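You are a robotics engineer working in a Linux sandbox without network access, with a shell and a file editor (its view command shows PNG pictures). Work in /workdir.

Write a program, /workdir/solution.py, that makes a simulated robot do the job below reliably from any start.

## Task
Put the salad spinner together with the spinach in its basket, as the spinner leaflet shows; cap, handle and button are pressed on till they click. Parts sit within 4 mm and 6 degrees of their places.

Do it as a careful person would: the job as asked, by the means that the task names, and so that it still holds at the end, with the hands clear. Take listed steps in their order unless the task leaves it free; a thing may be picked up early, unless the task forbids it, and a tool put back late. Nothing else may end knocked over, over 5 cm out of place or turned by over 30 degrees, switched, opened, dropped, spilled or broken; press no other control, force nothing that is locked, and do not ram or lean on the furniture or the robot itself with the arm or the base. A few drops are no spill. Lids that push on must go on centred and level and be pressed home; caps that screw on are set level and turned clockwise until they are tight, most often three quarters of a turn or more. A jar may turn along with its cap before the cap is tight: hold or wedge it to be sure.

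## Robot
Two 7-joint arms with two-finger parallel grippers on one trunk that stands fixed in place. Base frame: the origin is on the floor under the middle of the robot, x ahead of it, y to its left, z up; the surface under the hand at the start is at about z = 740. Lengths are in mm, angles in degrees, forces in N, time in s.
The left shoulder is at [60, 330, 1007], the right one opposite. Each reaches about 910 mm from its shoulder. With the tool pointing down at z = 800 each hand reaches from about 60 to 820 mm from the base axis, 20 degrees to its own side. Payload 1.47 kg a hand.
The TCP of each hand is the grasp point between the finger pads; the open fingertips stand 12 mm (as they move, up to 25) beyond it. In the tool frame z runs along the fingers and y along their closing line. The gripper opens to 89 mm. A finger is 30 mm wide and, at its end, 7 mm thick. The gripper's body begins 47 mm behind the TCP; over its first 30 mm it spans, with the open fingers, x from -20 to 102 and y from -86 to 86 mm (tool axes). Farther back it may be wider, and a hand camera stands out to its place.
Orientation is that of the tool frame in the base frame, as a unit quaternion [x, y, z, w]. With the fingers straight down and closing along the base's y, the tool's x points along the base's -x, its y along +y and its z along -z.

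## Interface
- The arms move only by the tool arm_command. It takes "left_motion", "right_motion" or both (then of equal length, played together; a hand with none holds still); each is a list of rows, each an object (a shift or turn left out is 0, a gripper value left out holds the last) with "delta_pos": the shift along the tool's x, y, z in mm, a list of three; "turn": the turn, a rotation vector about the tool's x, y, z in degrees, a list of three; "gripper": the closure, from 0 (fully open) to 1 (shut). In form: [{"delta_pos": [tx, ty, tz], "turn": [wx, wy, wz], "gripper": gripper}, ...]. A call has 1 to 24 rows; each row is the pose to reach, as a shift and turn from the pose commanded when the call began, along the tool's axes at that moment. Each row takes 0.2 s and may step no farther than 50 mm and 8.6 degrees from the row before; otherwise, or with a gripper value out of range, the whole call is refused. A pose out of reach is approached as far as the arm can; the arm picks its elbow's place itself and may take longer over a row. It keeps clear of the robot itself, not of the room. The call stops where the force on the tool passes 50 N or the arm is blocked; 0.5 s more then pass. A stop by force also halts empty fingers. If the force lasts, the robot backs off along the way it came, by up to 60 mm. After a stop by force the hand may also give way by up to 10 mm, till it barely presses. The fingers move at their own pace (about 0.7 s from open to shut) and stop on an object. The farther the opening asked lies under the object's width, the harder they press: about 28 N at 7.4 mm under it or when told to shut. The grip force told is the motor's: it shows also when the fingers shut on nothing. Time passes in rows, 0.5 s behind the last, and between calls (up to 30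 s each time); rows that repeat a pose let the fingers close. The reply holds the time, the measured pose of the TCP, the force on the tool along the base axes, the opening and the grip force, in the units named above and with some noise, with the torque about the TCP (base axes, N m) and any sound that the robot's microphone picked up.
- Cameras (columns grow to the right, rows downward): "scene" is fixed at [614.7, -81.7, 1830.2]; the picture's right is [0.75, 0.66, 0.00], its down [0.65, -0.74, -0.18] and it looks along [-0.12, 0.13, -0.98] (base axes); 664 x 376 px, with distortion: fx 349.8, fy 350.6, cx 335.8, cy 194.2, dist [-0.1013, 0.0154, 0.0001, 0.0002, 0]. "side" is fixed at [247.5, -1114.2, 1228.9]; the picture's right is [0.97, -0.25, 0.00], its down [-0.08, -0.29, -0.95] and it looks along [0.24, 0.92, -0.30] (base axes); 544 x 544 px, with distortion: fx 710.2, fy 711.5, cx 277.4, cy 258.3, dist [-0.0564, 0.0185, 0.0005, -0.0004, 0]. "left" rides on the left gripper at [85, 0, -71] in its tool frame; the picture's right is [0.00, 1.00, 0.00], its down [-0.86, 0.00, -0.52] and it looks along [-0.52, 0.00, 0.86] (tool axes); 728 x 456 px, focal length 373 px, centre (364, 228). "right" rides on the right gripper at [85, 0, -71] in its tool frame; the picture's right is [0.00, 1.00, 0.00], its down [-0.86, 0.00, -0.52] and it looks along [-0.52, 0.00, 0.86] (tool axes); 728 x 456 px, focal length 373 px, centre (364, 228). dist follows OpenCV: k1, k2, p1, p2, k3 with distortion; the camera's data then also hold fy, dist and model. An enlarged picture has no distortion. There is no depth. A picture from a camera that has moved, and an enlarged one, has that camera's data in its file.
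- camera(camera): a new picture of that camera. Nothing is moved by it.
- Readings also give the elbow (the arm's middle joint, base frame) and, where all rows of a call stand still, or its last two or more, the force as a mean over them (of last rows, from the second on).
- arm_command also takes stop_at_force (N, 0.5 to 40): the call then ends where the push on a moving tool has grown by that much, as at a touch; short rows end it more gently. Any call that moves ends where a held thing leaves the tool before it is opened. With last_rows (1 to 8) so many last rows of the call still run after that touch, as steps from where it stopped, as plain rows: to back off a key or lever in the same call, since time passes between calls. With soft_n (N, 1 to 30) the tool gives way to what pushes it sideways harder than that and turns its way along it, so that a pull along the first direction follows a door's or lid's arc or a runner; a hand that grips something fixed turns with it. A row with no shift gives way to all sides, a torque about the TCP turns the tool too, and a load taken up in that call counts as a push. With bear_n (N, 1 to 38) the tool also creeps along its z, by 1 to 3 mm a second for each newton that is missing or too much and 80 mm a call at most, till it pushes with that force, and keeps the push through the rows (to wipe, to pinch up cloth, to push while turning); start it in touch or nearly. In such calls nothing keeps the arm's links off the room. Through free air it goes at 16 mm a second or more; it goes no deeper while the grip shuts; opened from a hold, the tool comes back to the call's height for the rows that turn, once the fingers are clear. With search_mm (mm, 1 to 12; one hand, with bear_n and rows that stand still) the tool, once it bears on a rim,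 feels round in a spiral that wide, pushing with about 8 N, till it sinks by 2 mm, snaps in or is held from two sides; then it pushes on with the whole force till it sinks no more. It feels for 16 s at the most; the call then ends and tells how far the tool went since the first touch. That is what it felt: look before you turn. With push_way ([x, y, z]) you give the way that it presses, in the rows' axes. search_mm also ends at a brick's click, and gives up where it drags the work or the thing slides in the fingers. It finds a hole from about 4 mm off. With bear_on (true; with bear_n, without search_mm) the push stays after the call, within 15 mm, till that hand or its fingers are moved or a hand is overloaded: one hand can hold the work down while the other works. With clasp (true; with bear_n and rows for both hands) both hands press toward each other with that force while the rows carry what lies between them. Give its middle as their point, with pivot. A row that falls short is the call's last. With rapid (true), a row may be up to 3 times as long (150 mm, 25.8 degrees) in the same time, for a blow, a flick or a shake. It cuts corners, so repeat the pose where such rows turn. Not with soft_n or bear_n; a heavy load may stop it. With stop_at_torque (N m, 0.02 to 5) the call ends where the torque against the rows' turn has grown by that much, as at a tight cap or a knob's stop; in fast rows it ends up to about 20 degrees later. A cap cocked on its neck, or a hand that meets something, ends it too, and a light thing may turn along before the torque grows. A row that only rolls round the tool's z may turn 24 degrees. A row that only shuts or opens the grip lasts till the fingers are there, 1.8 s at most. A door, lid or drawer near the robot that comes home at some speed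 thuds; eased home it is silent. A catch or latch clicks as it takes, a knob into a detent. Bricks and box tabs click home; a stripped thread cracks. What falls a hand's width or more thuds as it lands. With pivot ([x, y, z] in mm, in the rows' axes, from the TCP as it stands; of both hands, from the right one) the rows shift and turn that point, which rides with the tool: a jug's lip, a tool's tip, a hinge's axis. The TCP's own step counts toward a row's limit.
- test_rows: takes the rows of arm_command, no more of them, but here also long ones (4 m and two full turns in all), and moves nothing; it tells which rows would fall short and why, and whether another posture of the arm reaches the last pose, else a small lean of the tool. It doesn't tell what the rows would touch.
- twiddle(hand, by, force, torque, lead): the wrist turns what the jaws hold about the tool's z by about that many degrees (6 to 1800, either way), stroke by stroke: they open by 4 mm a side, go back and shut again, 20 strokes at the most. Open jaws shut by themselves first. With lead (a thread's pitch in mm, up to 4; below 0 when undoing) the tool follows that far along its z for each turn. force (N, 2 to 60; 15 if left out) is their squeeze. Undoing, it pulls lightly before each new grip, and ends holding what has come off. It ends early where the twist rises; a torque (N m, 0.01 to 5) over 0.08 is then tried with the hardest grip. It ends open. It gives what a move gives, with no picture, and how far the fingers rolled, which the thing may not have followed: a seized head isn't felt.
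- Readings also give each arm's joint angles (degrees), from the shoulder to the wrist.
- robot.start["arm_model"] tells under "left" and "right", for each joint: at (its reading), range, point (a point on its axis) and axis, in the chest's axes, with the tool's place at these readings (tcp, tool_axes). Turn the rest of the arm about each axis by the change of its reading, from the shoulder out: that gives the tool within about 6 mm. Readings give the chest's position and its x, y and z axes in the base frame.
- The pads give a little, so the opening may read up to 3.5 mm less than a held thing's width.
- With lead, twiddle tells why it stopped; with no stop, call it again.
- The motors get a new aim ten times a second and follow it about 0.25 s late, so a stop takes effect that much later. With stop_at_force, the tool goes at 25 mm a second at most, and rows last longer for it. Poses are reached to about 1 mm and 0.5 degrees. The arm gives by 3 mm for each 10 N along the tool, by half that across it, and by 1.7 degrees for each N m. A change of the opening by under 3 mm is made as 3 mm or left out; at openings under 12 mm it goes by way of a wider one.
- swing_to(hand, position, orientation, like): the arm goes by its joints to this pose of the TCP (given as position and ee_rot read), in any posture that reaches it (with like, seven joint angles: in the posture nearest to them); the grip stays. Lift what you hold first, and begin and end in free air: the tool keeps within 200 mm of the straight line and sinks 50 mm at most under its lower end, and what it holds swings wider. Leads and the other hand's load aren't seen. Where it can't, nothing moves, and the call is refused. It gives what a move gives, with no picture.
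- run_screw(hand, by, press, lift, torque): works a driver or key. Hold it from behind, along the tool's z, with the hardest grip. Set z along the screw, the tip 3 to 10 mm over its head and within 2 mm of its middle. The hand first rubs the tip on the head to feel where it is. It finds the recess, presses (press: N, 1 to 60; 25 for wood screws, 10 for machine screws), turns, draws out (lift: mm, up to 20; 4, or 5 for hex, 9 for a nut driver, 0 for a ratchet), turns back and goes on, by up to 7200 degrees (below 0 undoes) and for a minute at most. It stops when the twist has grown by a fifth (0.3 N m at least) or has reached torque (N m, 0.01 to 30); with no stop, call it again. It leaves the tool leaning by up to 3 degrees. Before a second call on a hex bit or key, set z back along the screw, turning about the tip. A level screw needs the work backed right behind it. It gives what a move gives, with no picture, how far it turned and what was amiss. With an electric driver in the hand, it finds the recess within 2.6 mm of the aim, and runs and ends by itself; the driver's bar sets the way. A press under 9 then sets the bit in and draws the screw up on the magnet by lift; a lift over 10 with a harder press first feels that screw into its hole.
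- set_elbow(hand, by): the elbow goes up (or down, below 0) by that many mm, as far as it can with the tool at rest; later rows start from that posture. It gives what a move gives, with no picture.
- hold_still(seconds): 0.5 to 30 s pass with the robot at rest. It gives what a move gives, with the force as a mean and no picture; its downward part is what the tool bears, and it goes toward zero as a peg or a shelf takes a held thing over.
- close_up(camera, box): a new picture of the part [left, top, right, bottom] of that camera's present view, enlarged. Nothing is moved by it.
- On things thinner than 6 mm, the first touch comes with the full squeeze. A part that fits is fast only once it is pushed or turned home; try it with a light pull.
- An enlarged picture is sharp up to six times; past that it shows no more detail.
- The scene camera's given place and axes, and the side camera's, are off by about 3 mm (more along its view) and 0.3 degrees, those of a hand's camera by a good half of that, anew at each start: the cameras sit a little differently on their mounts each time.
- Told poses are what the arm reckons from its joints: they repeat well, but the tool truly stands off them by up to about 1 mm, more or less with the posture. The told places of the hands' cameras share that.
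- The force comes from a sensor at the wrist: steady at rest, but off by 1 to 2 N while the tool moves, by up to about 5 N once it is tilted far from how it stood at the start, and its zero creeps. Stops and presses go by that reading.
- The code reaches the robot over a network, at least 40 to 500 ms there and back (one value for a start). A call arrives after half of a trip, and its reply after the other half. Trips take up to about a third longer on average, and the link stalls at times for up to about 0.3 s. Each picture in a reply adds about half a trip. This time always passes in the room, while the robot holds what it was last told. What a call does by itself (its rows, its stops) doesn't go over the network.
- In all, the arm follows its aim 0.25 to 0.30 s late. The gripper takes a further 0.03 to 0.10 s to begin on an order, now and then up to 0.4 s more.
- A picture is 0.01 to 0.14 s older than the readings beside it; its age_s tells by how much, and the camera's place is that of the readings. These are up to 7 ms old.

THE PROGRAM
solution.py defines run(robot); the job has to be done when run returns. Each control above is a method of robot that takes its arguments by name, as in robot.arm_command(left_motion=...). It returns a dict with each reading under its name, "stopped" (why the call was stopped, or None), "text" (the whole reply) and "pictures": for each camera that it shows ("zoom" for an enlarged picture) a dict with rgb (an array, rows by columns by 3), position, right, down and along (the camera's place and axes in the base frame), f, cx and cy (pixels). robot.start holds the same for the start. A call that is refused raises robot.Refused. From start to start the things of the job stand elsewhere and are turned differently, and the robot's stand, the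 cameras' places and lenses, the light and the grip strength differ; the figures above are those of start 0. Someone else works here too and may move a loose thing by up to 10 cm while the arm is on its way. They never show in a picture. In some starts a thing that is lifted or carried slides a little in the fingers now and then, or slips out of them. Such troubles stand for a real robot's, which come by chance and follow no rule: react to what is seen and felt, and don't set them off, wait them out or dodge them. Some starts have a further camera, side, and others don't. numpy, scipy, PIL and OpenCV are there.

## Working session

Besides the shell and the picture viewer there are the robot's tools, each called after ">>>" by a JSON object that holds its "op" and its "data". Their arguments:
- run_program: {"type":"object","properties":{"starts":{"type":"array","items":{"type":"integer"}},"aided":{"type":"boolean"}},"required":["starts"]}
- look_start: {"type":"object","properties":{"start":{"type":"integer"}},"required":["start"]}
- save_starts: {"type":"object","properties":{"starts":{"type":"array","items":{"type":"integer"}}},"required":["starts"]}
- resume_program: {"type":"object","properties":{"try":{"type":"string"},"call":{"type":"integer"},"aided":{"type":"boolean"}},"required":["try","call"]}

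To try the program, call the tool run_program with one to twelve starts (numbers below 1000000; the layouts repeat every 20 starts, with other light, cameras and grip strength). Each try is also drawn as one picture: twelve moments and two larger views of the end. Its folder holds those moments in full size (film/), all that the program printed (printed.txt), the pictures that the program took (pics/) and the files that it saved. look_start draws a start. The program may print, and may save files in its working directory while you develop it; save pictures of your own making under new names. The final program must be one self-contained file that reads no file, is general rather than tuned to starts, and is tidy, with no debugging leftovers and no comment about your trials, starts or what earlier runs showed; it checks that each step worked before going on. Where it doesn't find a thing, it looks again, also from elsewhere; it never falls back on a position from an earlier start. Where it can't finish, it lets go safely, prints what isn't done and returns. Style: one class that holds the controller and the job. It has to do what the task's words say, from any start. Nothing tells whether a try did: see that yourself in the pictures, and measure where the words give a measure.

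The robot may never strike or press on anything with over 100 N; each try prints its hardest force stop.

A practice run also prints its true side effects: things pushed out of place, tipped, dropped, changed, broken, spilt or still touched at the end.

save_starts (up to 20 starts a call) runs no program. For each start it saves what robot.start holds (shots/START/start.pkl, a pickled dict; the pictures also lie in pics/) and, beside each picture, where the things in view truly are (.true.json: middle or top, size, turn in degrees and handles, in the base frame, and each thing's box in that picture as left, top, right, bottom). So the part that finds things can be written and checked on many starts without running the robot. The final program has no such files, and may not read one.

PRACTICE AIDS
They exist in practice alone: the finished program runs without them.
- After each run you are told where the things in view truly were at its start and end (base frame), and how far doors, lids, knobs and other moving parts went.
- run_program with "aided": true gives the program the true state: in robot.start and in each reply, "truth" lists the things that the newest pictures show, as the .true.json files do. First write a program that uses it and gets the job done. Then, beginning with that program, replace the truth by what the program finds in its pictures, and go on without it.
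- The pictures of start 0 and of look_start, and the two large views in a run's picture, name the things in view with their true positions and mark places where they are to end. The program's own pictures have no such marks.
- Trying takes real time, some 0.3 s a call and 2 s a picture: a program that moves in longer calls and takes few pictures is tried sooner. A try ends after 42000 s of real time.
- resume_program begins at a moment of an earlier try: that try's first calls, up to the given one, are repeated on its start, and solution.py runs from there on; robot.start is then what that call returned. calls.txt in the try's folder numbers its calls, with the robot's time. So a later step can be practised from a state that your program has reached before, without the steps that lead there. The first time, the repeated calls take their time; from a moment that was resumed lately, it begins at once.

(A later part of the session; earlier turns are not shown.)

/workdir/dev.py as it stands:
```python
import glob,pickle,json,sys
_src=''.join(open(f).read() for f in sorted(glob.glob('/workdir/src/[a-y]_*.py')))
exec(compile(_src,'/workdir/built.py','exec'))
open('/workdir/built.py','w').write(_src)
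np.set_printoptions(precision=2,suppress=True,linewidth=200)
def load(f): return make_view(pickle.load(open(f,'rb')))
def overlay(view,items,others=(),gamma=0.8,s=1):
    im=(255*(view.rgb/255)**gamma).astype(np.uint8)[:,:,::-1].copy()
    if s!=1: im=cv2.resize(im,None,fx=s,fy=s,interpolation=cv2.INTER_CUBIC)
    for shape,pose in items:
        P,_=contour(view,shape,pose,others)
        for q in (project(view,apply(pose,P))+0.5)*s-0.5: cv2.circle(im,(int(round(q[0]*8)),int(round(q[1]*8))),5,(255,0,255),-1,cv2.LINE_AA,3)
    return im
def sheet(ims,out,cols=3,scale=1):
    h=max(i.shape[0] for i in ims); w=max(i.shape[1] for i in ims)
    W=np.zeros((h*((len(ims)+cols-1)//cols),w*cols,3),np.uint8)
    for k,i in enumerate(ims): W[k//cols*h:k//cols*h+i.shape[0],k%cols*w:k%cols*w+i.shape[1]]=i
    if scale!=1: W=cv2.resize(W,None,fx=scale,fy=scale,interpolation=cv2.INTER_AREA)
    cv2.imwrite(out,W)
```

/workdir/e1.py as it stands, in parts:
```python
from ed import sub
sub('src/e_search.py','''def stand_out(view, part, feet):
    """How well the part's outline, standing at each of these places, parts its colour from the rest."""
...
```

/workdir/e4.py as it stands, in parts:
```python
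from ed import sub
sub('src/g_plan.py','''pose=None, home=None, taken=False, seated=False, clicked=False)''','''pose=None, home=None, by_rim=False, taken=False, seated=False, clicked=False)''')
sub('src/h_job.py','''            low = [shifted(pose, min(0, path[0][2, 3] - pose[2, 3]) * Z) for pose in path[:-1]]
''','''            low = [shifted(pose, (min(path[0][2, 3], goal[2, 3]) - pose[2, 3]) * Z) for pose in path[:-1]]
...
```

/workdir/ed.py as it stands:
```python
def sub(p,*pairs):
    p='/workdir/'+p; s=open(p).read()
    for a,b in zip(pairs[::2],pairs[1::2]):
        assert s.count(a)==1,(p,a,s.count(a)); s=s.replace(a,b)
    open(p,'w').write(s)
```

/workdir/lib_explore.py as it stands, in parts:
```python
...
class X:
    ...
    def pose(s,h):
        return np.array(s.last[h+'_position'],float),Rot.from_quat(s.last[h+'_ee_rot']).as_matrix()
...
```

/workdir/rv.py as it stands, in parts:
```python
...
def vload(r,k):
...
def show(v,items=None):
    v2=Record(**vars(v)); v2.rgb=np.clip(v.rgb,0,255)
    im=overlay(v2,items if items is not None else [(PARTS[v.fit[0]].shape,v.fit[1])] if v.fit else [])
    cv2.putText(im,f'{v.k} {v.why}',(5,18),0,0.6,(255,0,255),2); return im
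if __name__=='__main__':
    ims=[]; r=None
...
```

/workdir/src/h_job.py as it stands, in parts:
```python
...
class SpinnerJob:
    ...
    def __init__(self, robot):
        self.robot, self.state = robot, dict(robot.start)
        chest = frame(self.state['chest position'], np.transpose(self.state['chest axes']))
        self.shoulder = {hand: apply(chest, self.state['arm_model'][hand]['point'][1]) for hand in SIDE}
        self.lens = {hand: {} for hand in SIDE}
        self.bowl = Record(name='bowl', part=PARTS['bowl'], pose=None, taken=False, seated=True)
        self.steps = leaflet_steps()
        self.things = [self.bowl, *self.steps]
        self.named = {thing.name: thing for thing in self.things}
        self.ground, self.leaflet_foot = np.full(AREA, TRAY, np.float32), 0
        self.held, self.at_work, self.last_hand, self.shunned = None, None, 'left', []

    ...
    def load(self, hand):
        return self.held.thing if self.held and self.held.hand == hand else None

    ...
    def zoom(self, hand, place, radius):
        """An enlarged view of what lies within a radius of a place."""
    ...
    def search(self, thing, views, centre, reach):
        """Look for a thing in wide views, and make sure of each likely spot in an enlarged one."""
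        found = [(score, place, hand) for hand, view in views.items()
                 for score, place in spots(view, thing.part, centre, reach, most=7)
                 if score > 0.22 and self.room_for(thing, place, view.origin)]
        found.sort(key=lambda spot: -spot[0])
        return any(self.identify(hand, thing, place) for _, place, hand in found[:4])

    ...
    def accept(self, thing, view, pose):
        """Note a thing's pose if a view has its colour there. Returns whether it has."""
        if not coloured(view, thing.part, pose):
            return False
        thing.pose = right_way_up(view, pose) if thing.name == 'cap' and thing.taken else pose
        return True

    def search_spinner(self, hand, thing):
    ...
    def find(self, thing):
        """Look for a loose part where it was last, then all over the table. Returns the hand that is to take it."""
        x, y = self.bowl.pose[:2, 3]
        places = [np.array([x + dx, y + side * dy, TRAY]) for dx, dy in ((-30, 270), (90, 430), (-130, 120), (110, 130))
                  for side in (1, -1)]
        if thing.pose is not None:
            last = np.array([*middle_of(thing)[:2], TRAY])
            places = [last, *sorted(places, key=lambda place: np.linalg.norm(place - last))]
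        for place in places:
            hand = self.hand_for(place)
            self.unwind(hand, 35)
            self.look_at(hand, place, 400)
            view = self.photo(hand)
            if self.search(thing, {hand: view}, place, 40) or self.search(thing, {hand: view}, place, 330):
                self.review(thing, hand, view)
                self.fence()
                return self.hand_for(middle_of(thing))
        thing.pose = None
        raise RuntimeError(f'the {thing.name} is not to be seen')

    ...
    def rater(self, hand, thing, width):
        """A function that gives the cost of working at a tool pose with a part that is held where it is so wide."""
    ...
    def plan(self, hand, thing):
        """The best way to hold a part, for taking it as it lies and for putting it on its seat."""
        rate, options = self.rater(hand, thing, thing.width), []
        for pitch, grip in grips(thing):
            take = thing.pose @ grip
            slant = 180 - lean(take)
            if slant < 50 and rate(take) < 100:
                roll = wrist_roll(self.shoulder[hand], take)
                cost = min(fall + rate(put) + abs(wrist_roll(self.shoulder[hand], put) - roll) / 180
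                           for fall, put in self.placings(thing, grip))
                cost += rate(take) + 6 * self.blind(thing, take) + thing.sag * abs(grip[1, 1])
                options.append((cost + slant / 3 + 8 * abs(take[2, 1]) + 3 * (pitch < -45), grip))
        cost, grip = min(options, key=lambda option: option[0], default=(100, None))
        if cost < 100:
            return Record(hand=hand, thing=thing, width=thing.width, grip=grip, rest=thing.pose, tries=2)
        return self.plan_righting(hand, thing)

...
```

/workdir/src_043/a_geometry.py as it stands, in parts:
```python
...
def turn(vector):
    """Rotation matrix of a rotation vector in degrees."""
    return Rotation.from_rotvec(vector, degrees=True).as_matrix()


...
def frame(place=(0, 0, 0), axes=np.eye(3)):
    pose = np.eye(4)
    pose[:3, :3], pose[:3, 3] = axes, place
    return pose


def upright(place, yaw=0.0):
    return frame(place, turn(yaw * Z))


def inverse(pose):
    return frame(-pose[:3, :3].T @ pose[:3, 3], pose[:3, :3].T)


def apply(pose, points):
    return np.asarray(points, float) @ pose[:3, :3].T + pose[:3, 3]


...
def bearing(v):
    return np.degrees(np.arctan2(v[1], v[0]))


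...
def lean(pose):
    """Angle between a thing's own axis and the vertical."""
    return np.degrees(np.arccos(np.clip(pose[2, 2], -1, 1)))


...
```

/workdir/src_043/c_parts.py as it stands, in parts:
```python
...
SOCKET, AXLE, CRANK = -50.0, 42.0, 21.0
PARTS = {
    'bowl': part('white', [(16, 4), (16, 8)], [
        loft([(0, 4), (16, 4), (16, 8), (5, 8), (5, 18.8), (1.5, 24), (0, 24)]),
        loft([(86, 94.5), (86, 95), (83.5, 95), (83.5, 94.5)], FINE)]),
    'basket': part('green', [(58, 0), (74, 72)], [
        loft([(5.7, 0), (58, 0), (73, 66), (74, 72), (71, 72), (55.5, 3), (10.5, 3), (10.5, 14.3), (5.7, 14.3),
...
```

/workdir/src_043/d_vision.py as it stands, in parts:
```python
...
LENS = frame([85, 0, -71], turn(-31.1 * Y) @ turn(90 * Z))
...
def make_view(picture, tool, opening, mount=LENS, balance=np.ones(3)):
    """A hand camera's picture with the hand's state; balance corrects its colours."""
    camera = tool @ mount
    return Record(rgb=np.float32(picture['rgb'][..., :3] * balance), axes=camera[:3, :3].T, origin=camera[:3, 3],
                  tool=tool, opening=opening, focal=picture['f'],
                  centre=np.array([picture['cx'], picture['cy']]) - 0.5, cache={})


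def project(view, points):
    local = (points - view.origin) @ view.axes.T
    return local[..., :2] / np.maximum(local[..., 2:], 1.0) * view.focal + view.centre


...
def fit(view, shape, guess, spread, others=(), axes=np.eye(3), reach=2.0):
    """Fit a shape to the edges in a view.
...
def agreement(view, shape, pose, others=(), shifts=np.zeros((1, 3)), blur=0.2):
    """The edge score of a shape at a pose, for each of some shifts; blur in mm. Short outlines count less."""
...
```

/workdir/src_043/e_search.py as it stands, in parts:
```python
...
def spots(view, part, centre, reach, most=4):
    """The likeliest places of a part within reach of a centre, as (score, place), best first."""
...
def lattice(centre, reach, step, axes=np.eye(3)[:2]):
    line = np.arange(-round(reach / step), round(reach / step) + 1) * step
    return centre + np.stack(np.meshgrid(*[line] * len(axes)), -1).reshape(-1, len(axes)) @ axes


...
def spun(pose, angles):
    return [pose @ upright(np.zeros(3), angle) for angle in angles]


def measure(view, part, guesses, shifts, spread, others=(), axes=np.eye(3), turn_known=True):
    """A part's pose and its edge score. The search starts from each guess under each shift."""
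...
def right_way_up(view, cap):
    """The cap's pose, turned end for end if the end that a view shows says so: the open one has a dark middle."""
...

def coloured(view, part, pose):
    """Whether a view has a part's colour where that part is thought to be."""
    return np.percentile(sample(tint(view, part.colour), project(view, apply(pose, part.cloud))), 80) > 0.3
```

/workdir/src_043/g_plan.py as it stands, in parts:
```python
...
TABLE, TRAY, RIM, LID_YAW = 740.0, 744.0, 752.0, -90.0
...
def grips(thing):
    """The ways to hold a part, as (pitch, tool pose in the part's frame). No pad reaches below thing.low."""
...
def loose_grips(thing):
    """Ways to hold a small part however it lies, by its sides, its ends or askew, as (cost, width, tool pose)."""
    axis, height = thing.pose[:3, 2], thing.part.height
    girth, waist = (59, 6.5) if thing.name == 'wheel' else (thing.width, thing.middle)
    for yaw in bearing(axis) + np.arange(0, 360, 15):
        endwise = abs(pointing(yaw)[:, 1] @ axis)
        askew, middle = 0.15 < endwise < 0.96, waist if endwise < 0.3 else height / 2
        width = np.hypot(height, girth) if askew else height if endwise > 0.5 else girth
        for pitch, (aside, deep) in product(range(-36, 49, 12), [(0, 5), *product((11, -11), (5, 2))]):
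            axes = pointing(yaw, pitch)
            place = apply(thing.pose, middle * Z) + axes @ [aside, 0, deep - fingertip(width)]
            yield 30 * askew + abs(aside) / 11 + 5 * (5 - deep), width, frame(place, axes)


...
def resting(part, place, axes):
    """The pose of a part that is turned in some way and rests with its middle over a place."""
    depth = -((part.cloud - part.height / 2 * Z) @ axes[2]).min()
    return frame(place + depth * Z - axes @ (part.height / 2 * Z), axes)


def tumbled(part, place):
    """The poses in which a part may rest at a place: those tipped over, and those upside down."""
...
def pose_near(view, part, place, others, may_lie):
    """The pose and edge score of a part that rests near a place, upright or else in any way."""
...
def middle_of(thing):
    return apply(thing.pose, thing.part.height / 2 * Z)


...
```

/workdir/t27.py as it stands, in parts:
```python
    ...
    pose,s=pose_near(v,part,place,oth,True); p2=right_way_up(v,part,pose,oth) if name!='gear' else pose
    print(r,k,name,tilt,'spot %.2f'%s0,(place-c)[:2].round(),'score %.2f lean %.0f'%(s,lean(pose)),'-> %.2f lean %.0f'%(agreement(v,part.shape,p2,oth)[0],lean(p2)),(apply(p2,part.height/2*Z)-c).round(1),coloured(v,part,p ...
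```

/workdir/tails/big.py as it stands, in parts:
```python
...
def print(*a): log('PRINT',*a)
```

```bash
cd /workdir && cat > t50.py <<'E'
from rv import *
import time
W=PARTS['wheel']
def pload(f,opening=88.8):
    j=json.load(open(f.replace('.png','.json'))); cam=frame(j['position'],Rotation.from_matrix(np.array([j['right'],j['down'],j['along']]).T).as_matrix())
    v=make_view(dict(j,rgb=cv2.imread(f)[...,::-1]),cam@inverse(LENS),opening); v.k=f[-12:-4]; v.why=''; v.fit=None; return v
def sides(v,pose,others=()):
    out=[]
    for p in (pose,pose@frame(13*Z,turn(180*X))):
        s=[agreement(v,W.key,q,[*others,(W.body,q)],blur=b)[0] for q in spun(p,range(0,360,12)) for b in (0.3,)]
        out.append(round(float(max(s)),2))
    return out
if __name__=='__main__':
    ims=[]
    for n,o in ((337,88.8),(338,88.8),(358,16),(395,68),(400,68),(323,16)):
        v=pload(f'runs/043_start507/pics/{n}_zoom.png',o); t=time.time()
        sp=spots(v,W,np.array([345,-190,TRAY]),40,most=1); place=sp[0][1]
        res=[measure(v,W,[upright(place)],lattice(np.zeros(3),4,1),[2,2,1,.3,.3,5],turn_known=False)]
        res+=[measure(v,W,g,lattice(np.zeros(3),7,1),[2,2,2,3,3,8],turn_known=False) for g in tumbled(W,place)]
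        print(n,'spot %.2f'%sp[0][0],place[:2],[(round(float(s),2),round(lean(p)),round(p[2,3]),sides(v,p)) for p,s in res],round(time.time()-t,1))
        for p,s in res[1:]: ims.append(show(v,[(W.shape,p)]))
    sheet(ims,'v.png',4,0.5)
E
python3 t50.py; cat > t51.py <<'E'
from t50 import *
import re
for d in sorted(glob.glob('runs/03[6-9]*')+glob.glob('runs/042*')):
    out=[]
    for m in re.finditer(r'MEASURE (\w+) (\w+) wheel #(\d+) score ([-0-9.]+).*lean ([0-9.]+)/(\S+)',open(d+'/log.txt').read()):
        if m[2] in('identify','hover','confirm') and float(m[4])>.45:
            v=vload(d[5:],int(m[3]))
            if abs(lean(v.fit[1])-float(m[5]))<.2: out.append(f"{m[2][:2]} {m[5]}/{m[6]}:{sides(v,v.fit[1])[0]}")
    print(d[-3:],*out,sep=' | ')
E
python3 t51.py
```

```text
337 spot 1.00 [ 356.31 -186.58] [(0.42, 0, 744, [0.01, 0.0]), (0.36, 5, 748, [0.01, 0.0]), (0.59, 164, 764, [0.0, 0.03])] 5.9
338 spot 0.87 [ 357.44 -186.26] [(0.44, 0, 744, [0.0, 0.0]), (0.59, 17, 751, [0.03, 0.0]), (0.62, 163, 764, [0.0, 0.03])] 6.1
358 spot 0.98 [ 354.03 -186.98] [(0.08, 0, 744, [0.22, 0.0]), (0.63, 17, 752, [0.32, 0.0]), (0.56, 163, 764, [0.0, 0.32])] 6.2
395 spot 0.84 [ 355.71 -184.57] [(0.25, 0, 744, [0.06, 0.0]), (0.61, 17, 752, [0.14, 0.44]), (0.7, 163, 764, [0.43, 0.13])] 6.0
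400 spot 0.90 [ 354.98 -184.96] [(0.19, 0, 744, [0.14, 0.0]), (0.61, 17, 752, [0.11, 0.42]), (0.69, 163, 764, [0.42, 0.11])] 6.3
323 spot 0.60 [ 355.95 -189.62] [(0.23, 0, 744, [0.08, 0.37]), (0.57, 17, 752, [0.27, 0.0]), (0.08, 165, 765, [0.18, 0.15])] 5.4
200 | id 0.0/0:0.58 | ho 0.0/0:0.47 | co 0.3/0:0.64
202 | id 0.0/0:0.52 | id 0.0/0:0.73 | ho 0.1/0:0.59 | co 0.2/0:0.47
204 | id 0.1/0:0.6 | id 0.0/0:0.61 | ho 0.2/0:0.55 | ho 0.1/0:0.64 | co 0.5/0:0.66
206 | id 0.0/0:0.73 | id 0.0/0:0.61 | ho 0.1/0:0.51 | co 0.5/0:0.65
214 | id 0.0/0:0.73 | id 0.0/0:0.66 | ho 0.1/0:0.64 | co 0.7/0:0.54
216 | id 0.1/0:0.69 | id 0.0/0:0.71 | ho 0.1/0:0.51 | co 0.5/0:0.47
202 | id 0.0/0:0.56 | id 0.0/0:0.73 | ho 0.1/0:0.55 | co 0.2/0:0.42
206 | id 0.0/0:0.7 | id 0.0/0:0.67 | ho 0.1/0:0.6 | co 0.5/0:0.55
214 | id 0.0/0:0.75 | id 0.0/0:0.66 | ho 0.1/0:0.52 | co 0.5/0:0.45
225 | id 0.0/0:0.76 | id 0.0/0:0.76 | ho 0.1/0:0.53 | co 0.7/0:0.55
228 | id 0.1/0:0.74 | id 0.0/0:0.78 | ho 0.1/0:0.6 | co 0.3/0:0.47
229 | id 0.2/0:0.68 | id 0.0/0:0.71 | ho 0.1/0:0.68 | co 0.6/0:0.53
230 | id 0.0/0:0.63 | id 0.0/0:0.66 | ho 0.1/0:0.53 | co 0.5/0:0.58
231 | id 0.1/0:0.74
232 | id 0.1/0:0.38 | id 0.0/0:0.67 | ho 0.2/0:0.49 | co 0.5/0:0.66
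233 | id 0.0/0:0.79 | id 0.0/0:0.7 | ho 0.1/0:0.68 | id 168.5/0:0.0 | ho 0.1/0:0.65 | co 0.2/0:0.52
235 | id 0.0/0:0.53 | ho 0.1/0:0.61 | co 0.6/0:0.7
237 | id 0.2/0:0.43 | id 0.0/0:0.68 | ho 0.1/0:0.69 | co 0.4/0:0.62
239 | id 0.0/0:0.53 | id 0.0/0:0.69 | ho 0.0/0:0.51 | co 0.7/0:0.65
241 | id 0.1/0:0.39 | id 0.0/0:0.64 | ho 0.1/0:0.42 | co 0.5/0:0.69
243 | id 0.0/0:0.66 | id 0.0/0:0.53 | ho 0.0/0:0.51 | co 0.5/0:0.52
403 | id 0.0/0:0.57 | id 0.0/0:0.63 | ho 0.1/0:0.54 | co 0.4/0:0.63
410 | id 0.0/0:0.74 | id 0.0/0:0.72 | ho 0.1/0:0.72 | co 0.3/0:0.48
417 | id 0.1/0:0.46 | id 0.0/0:0.7 | ho 0.1/0:0.62 | co 0.4/0:0.76
```

View /workdir/v.png

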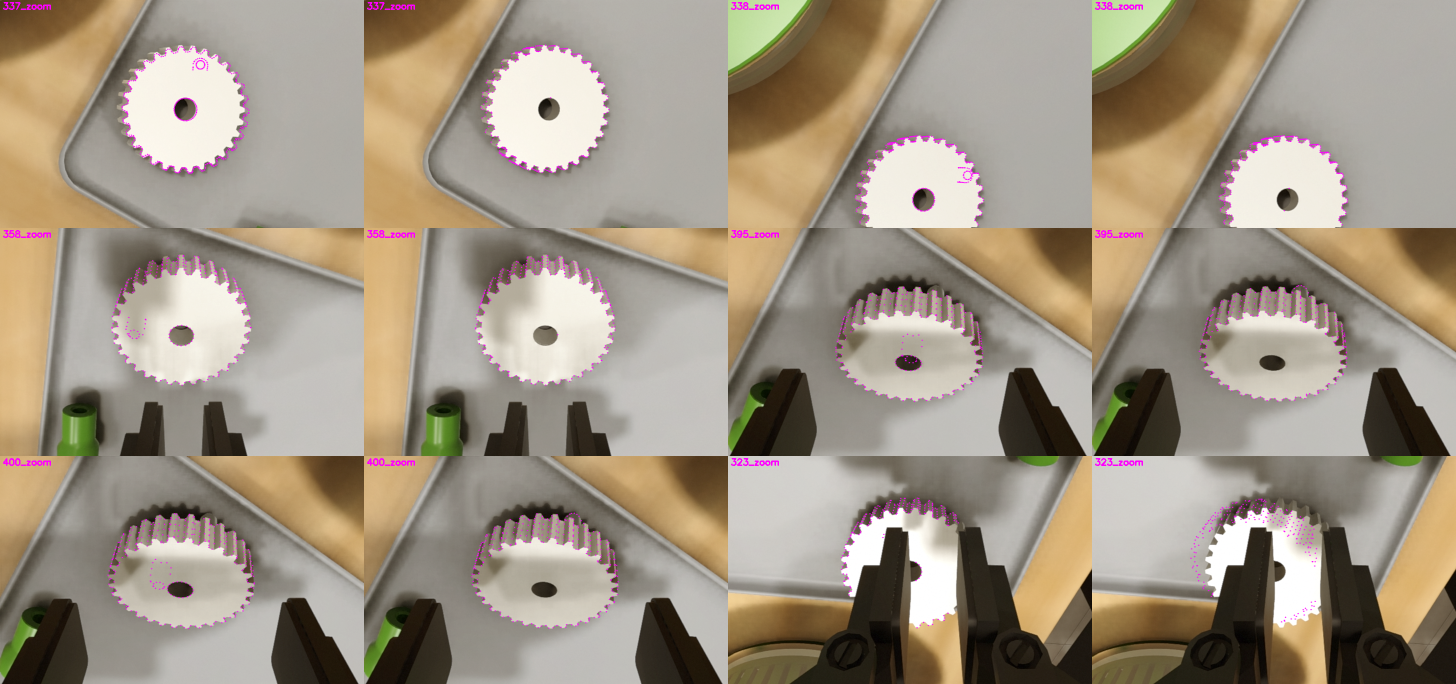

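```bash
cd /workdir && python3 - <<'E'
from ed import sub
sub('src/e_search.py','''def coloured(view, part, pose):''','''def pin_side(view, wheel):
    """The pose of a leaning wheel with its pin where a view shows it; a pin that is not seen props it up."""
    part = PARTS['wheel']
    poses = [pose for side in (wheel, wheel @ frame(part.hull[0, 1] * Z, turn(180 * X)))
             for pose in spun(side, range(0, 360, part.pitch))]
    scores = [agreement(view, part.key, pose, [(part.body, pose)], blur=0.3)[0] for pose in poses]
    if max(scores) > 0.35:
        return poses[np.argmax(scores)]
    steep = 45 < lean(wheel) < 135
    return max((pose for pose in poses if lean(pose) >= 90), key=lambda pose: (1 - 2 * steep) * pose[2, 0])


def coloured(view, part, pose):''')
sub('src/g_plan.py','''        askew, middle = 0.15 < endwise < 0.96, waist if endwise < 0.3 else height / 2
''','''        if thing.name == 'wheel' and endwise > 0.15:
            continue
        askew, middle = 0.15 < endwise < 0.96, waist if endwise < 0.3 else height / 2
''')
sub('src/h_job.py','''        thing.pose = right_way_up(view, pose) if thing.name == 'cap' and thing.taken else pose
        return True
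''','''        if thing.taken and thing.name == 'cap':
            pose = right_way_up(view, pose)
        if thing.taken and thing.name == 'wheel' and lean(pose) > 10:
            pose = pin_side(view, pose)
        thing.pose = pose
        return True

    def search_upended(self, hand, thing):
        """Look for the wheel where it was stood on its rim. Returns whether it is there."""
        if thing.name != 'wheel' or thing.pose is None or not 60 < lean(thing.pose) < 135:
            return False
        place, yaw = np.array([*middle_of(thing)[:2], TRAY]), bearing(thing.pose[:3, 2])
        guesses = [resting(thing.part, place, turn((yaw + swerve) * Z) @ turn(tilt * Y))
                   for swerve in range(-16, 17, 8) for tilt in range(90, 121, 10)]
        view = self.zoom(hand, middle_of(thing), 60)
        pose, score = measure(view, thing.part, guesses, lattice(np.zeros(3), 20, 1), [2, 2, 2, 4, 4, 8],
                              turn_known=False)
        return score > 0.45 and self.accept(thing, view, pose)
''',
'''            if self.search(thing, {hand: view}, place, 40) or self.search(thing, {hand: view}, place, 330):
''','''            if self.search_upended(hand, thing) or any(self.search(thing, {hand: view}, place, r) for r in (40, 330)):
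''',
'''        rate, options = self.rater(hand, thing, thing.width), []
        for pitch, grip in grips(thing):
''','''        rate, options = self.rater(hand, thing, thing.width), []
        for pitch, grip in () if thing.name == 'wheel' and lean(thing.pose) > 45 else grips(thing):
''')
E
cat > t52.py <<'E'
from t50 import *
ims=[]
for n,o,p0 in ((338,88.8,[357,-186]),(358,16,[354,-187]),(395,68,[355,-185])):
    v=pload(f'runs/043_start507/pics/{n}_zoom.png',o); p,s=pose_near(v,W,np.array([*p0,TRAY]),(),True); q=pin_side(v,p); print(n,round(s,2),round(lean(p)),round(lean(q)),apply(q,[CRANK,0,27])); ims.append(show(v,[(W.shape,q)]))
for n in (417,426):
    v=pload(f'runs/043_start507/pics/{n}_right.png'); t=time.time()
    print(n,[(round(s,2),p[:2].round()) for s,p in spots(v,W,np.array([497,-255,TRAY]),40)])
    for yaw in (25,205):
        g=[resting(W,np.array([497,-255,TRAY]),turn((yaw+90+sw)*Z)@turn(tl*Y)) for sw in range(-16,17,8) for tl in range(90,121,10)]
        p,s=measure(v,W,g,lattice(np.zeros(3),20,1),[2,2,2,4,4,8],turn_known=False); q=pin_side(v,p)
        print(yaw,round(s,2),round(lean(p)),round(lean(q)),apply(q,13.5*Z),bearing(q[:3,2]),sides(v,p),time.time()-t)
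        c=project(v,apply(q,13.5*Z)).astype(int); im=overlay(v,[(W.shape,q)],s=6); ims.append(im[6*c[1]-228:6*c[1]+228,6*c[0]-364:6*c[0]+364])
sheet(ims,'v.png',4,0.5)
E
python3 t52.py
```

```text
338 0.59 163 163 [ 348.44 -160.97  744.2 ]
358 0.56 17 163 [ 346.09 -158.92  744.18]
395 0.63 163 163 [ 350.2  -158.23  744.26]
417 [(np.float64(0.33), array([ 472., -247.])), (np.float64(0.23), array([ 525., -295.])), (np.float64(0.2), array([ 513., -227.])), (np.float64(0.09), array([ 470., -292.]))]
25 0.45 90 90 [ 495.25 -252.31  774.68] 115.37747373231173 [0.71, 0.04] 3.6221957206726074
205 0.28 91 89 [ 494.91 -252.13  774.54] 115.56211511083224 [0.04, 0.7] 7.219764709472656
426 [(np.float64(0.47), array([ 490., -214.])), (np.float64(0.26), array([ 512., -278.])), (np.float64(0.22), array([ 472., -260.])), (np.float64(0.11), array([ 538., -213.]))]
25 0.31 91 91 [ 498.1  -252.63  774.07] 115.43406890617555 [0.58, 0.33] 3.6114678382873535
205 0.26 90 90 [ 497.25 -252.73  774.41] 114.81552421929543 [0.38, 0.54] 7.425257682800293
```

View /workdir/v.png

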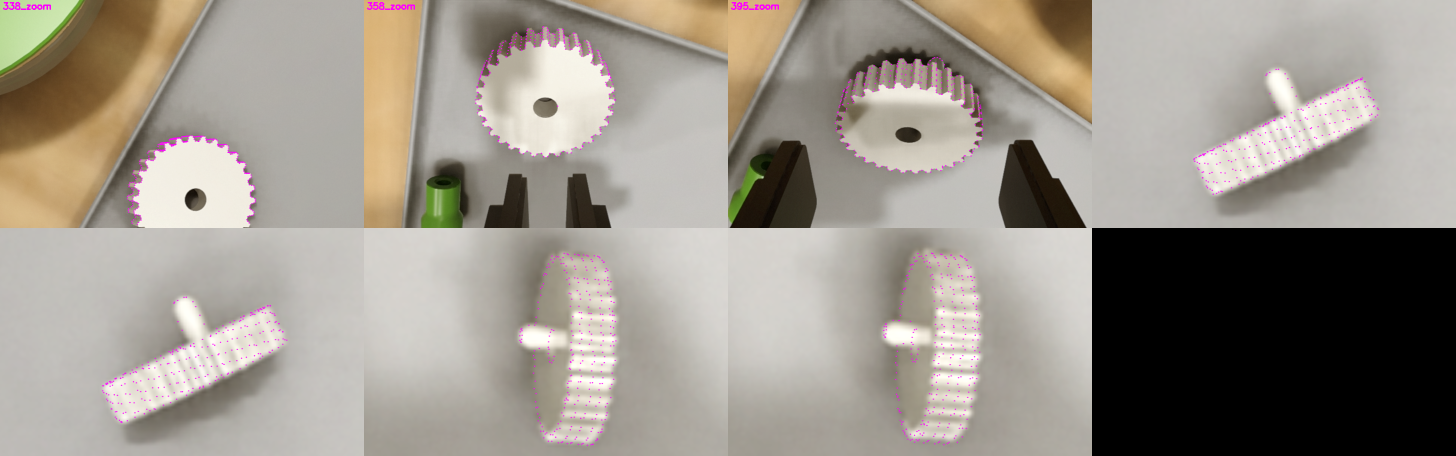

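```bash
cd /workdir && ls && md5sum solution.py && wc -l src/* && diff -r src src_043
```

```text
__pycache__
body.py
build.sh
built.py
bundle.py
conf.pkl
dev.py
dr.py
e1.py
e2.py
e3.py
e4.py
ed.py
exp_left.py
ja.py
lg.sh
lib2.py
lib_explore.py
m_scene0.png
m_scene1.png
m_side0.png
m_side1.png
measure.py
mk.sh
models.py
mont.py
p1.txt
p2.txt
p3.txt
pics
plans.py
runs
rv.py
shots
slides.py
sm.sh
solution.py
src
src_026
src_039
src_043
start0
sv.py
t1.out
t1.py
t10.py
t11.py
t12.py
t13.py
t14.py
t15.py
t16.py
t17.py
t18.py
t19.py
t2.py
t20.py
t21.py
t22.py
t23.py
t24.py
t25.py
t26.py
t27.py
t28.py
t29.py
t3.py
t30.py
t31.py
t32.py
t33.py
t34.py
t4.py
t40.py
t41.py
t42.py
t43.py
t44.py
t45.py
t5.py
t50.py
t51.py
t52.py
t6.py
t7.py
t8.py
t9.py
tails
tumbled.pkl
v.png
v2.png
v3.png
v4.png
vl.py
yaws.py
c758cb5806f453d34f5c9027ba5c49df  solution.py
   75 src/a_geometry.py
  111 src/b_shapes.py
   55 src/c_parts.py
  124 src/d_vision.py
  159 src/e_search.py
   94 src/f_arm.py
  156 src/g_plan.py
  775 src/h_job.py
 1549 total
diff -r src/e_search.py src_043/e_search.py
145,156d144
< def pin_side(view, wheel):
<     """The pose of a leaning wheel with its pin where a view shows it; a pin that is not seen props it up."""
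<     part = PARTS['wheel']
<     poses = [pose for side in (wheel, wheel @ frame(part.hull[0, 1] * Z, turn(180 * X)))
<              for pose in spun(side, range(0, 360, part.pitch))]
<     scores = [agreement(view, part.key, pose, [(part.body, pose)], blur=0.3)[0] for pose in poses]
<     if max(scores) > 0.35:
<         return poses[np.argmax(scores)]
<     steep = 45 < lean(wheel) < 135
<     return max((pose for pose in poses if lean(pose) >= 90), key=lambda pose: (1 - 2 * steep) * pose[2, 0])
< 
< 
diff -r src/g_plan.py src_043/g_plan.py
62,63d61
<         if thing.name == 'wheel' and endwise > 0.15:
<             continue
diff -r src/h_job.py src_043/h_job.py
285,289c285
<         if thing.taken and thing.name == 'cap':
<             pose = right_way_up(view, pose)
<         if thing.taken and thing.name == 'wheel' and lean(pose) > 10:
<             pose = pin_side(view, pose)
<         thing.pose = pose
---
>         thing.pose = right_way_up(view, pose) if thing.name == 'cap' and thing.taken else pose
292,303d287
<     def search_upended(self, hand, thing):
<         """Look for the wheel where it was stood on its rim. Returns whether it is there."""
<         if thing.name != 'wheel' or thing.pose is None or not 60 < lean(thing.pose) < 135:
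<             return False
<         place, yaw = np.array([*middle_of(thing)[:2], TRAY]), bearing(thing.pose[:3, 2])
<         guesses = [resting(thing.part, place, turn((yaw + swerve) * Z) @ turn(tilt * Y))
<                    for swerve in range(-16, 17, 8) for tilt in range(90, 121, 10)]
<         view = self.zoom(hand, middle_of(thing), 60)
<         pose, score = measure(view, thing.part, guesses, lattice(np.zeros(3), 20, 1), [2, 2, 2, 4, 4, 8],
<                               turn_known=False)
<         return score > 0.45 and self.accept(thing, view, pose)
< 
367c351
<             if self.search_upended(hand, thing) or any(self.search(thing, {hand: view}, place, r) for r in (40, 330)):
---
>             if self.search(thing, {hand: view}, place, 40) or self.search(thing, {hand: view}, place, 330):
458c442
<         for pitch, grip in () if thing.name == 'wheel' and lean(thing.pose) > 45 else grips(thing):
---
>         for pitch, grip in grips(thing):
```

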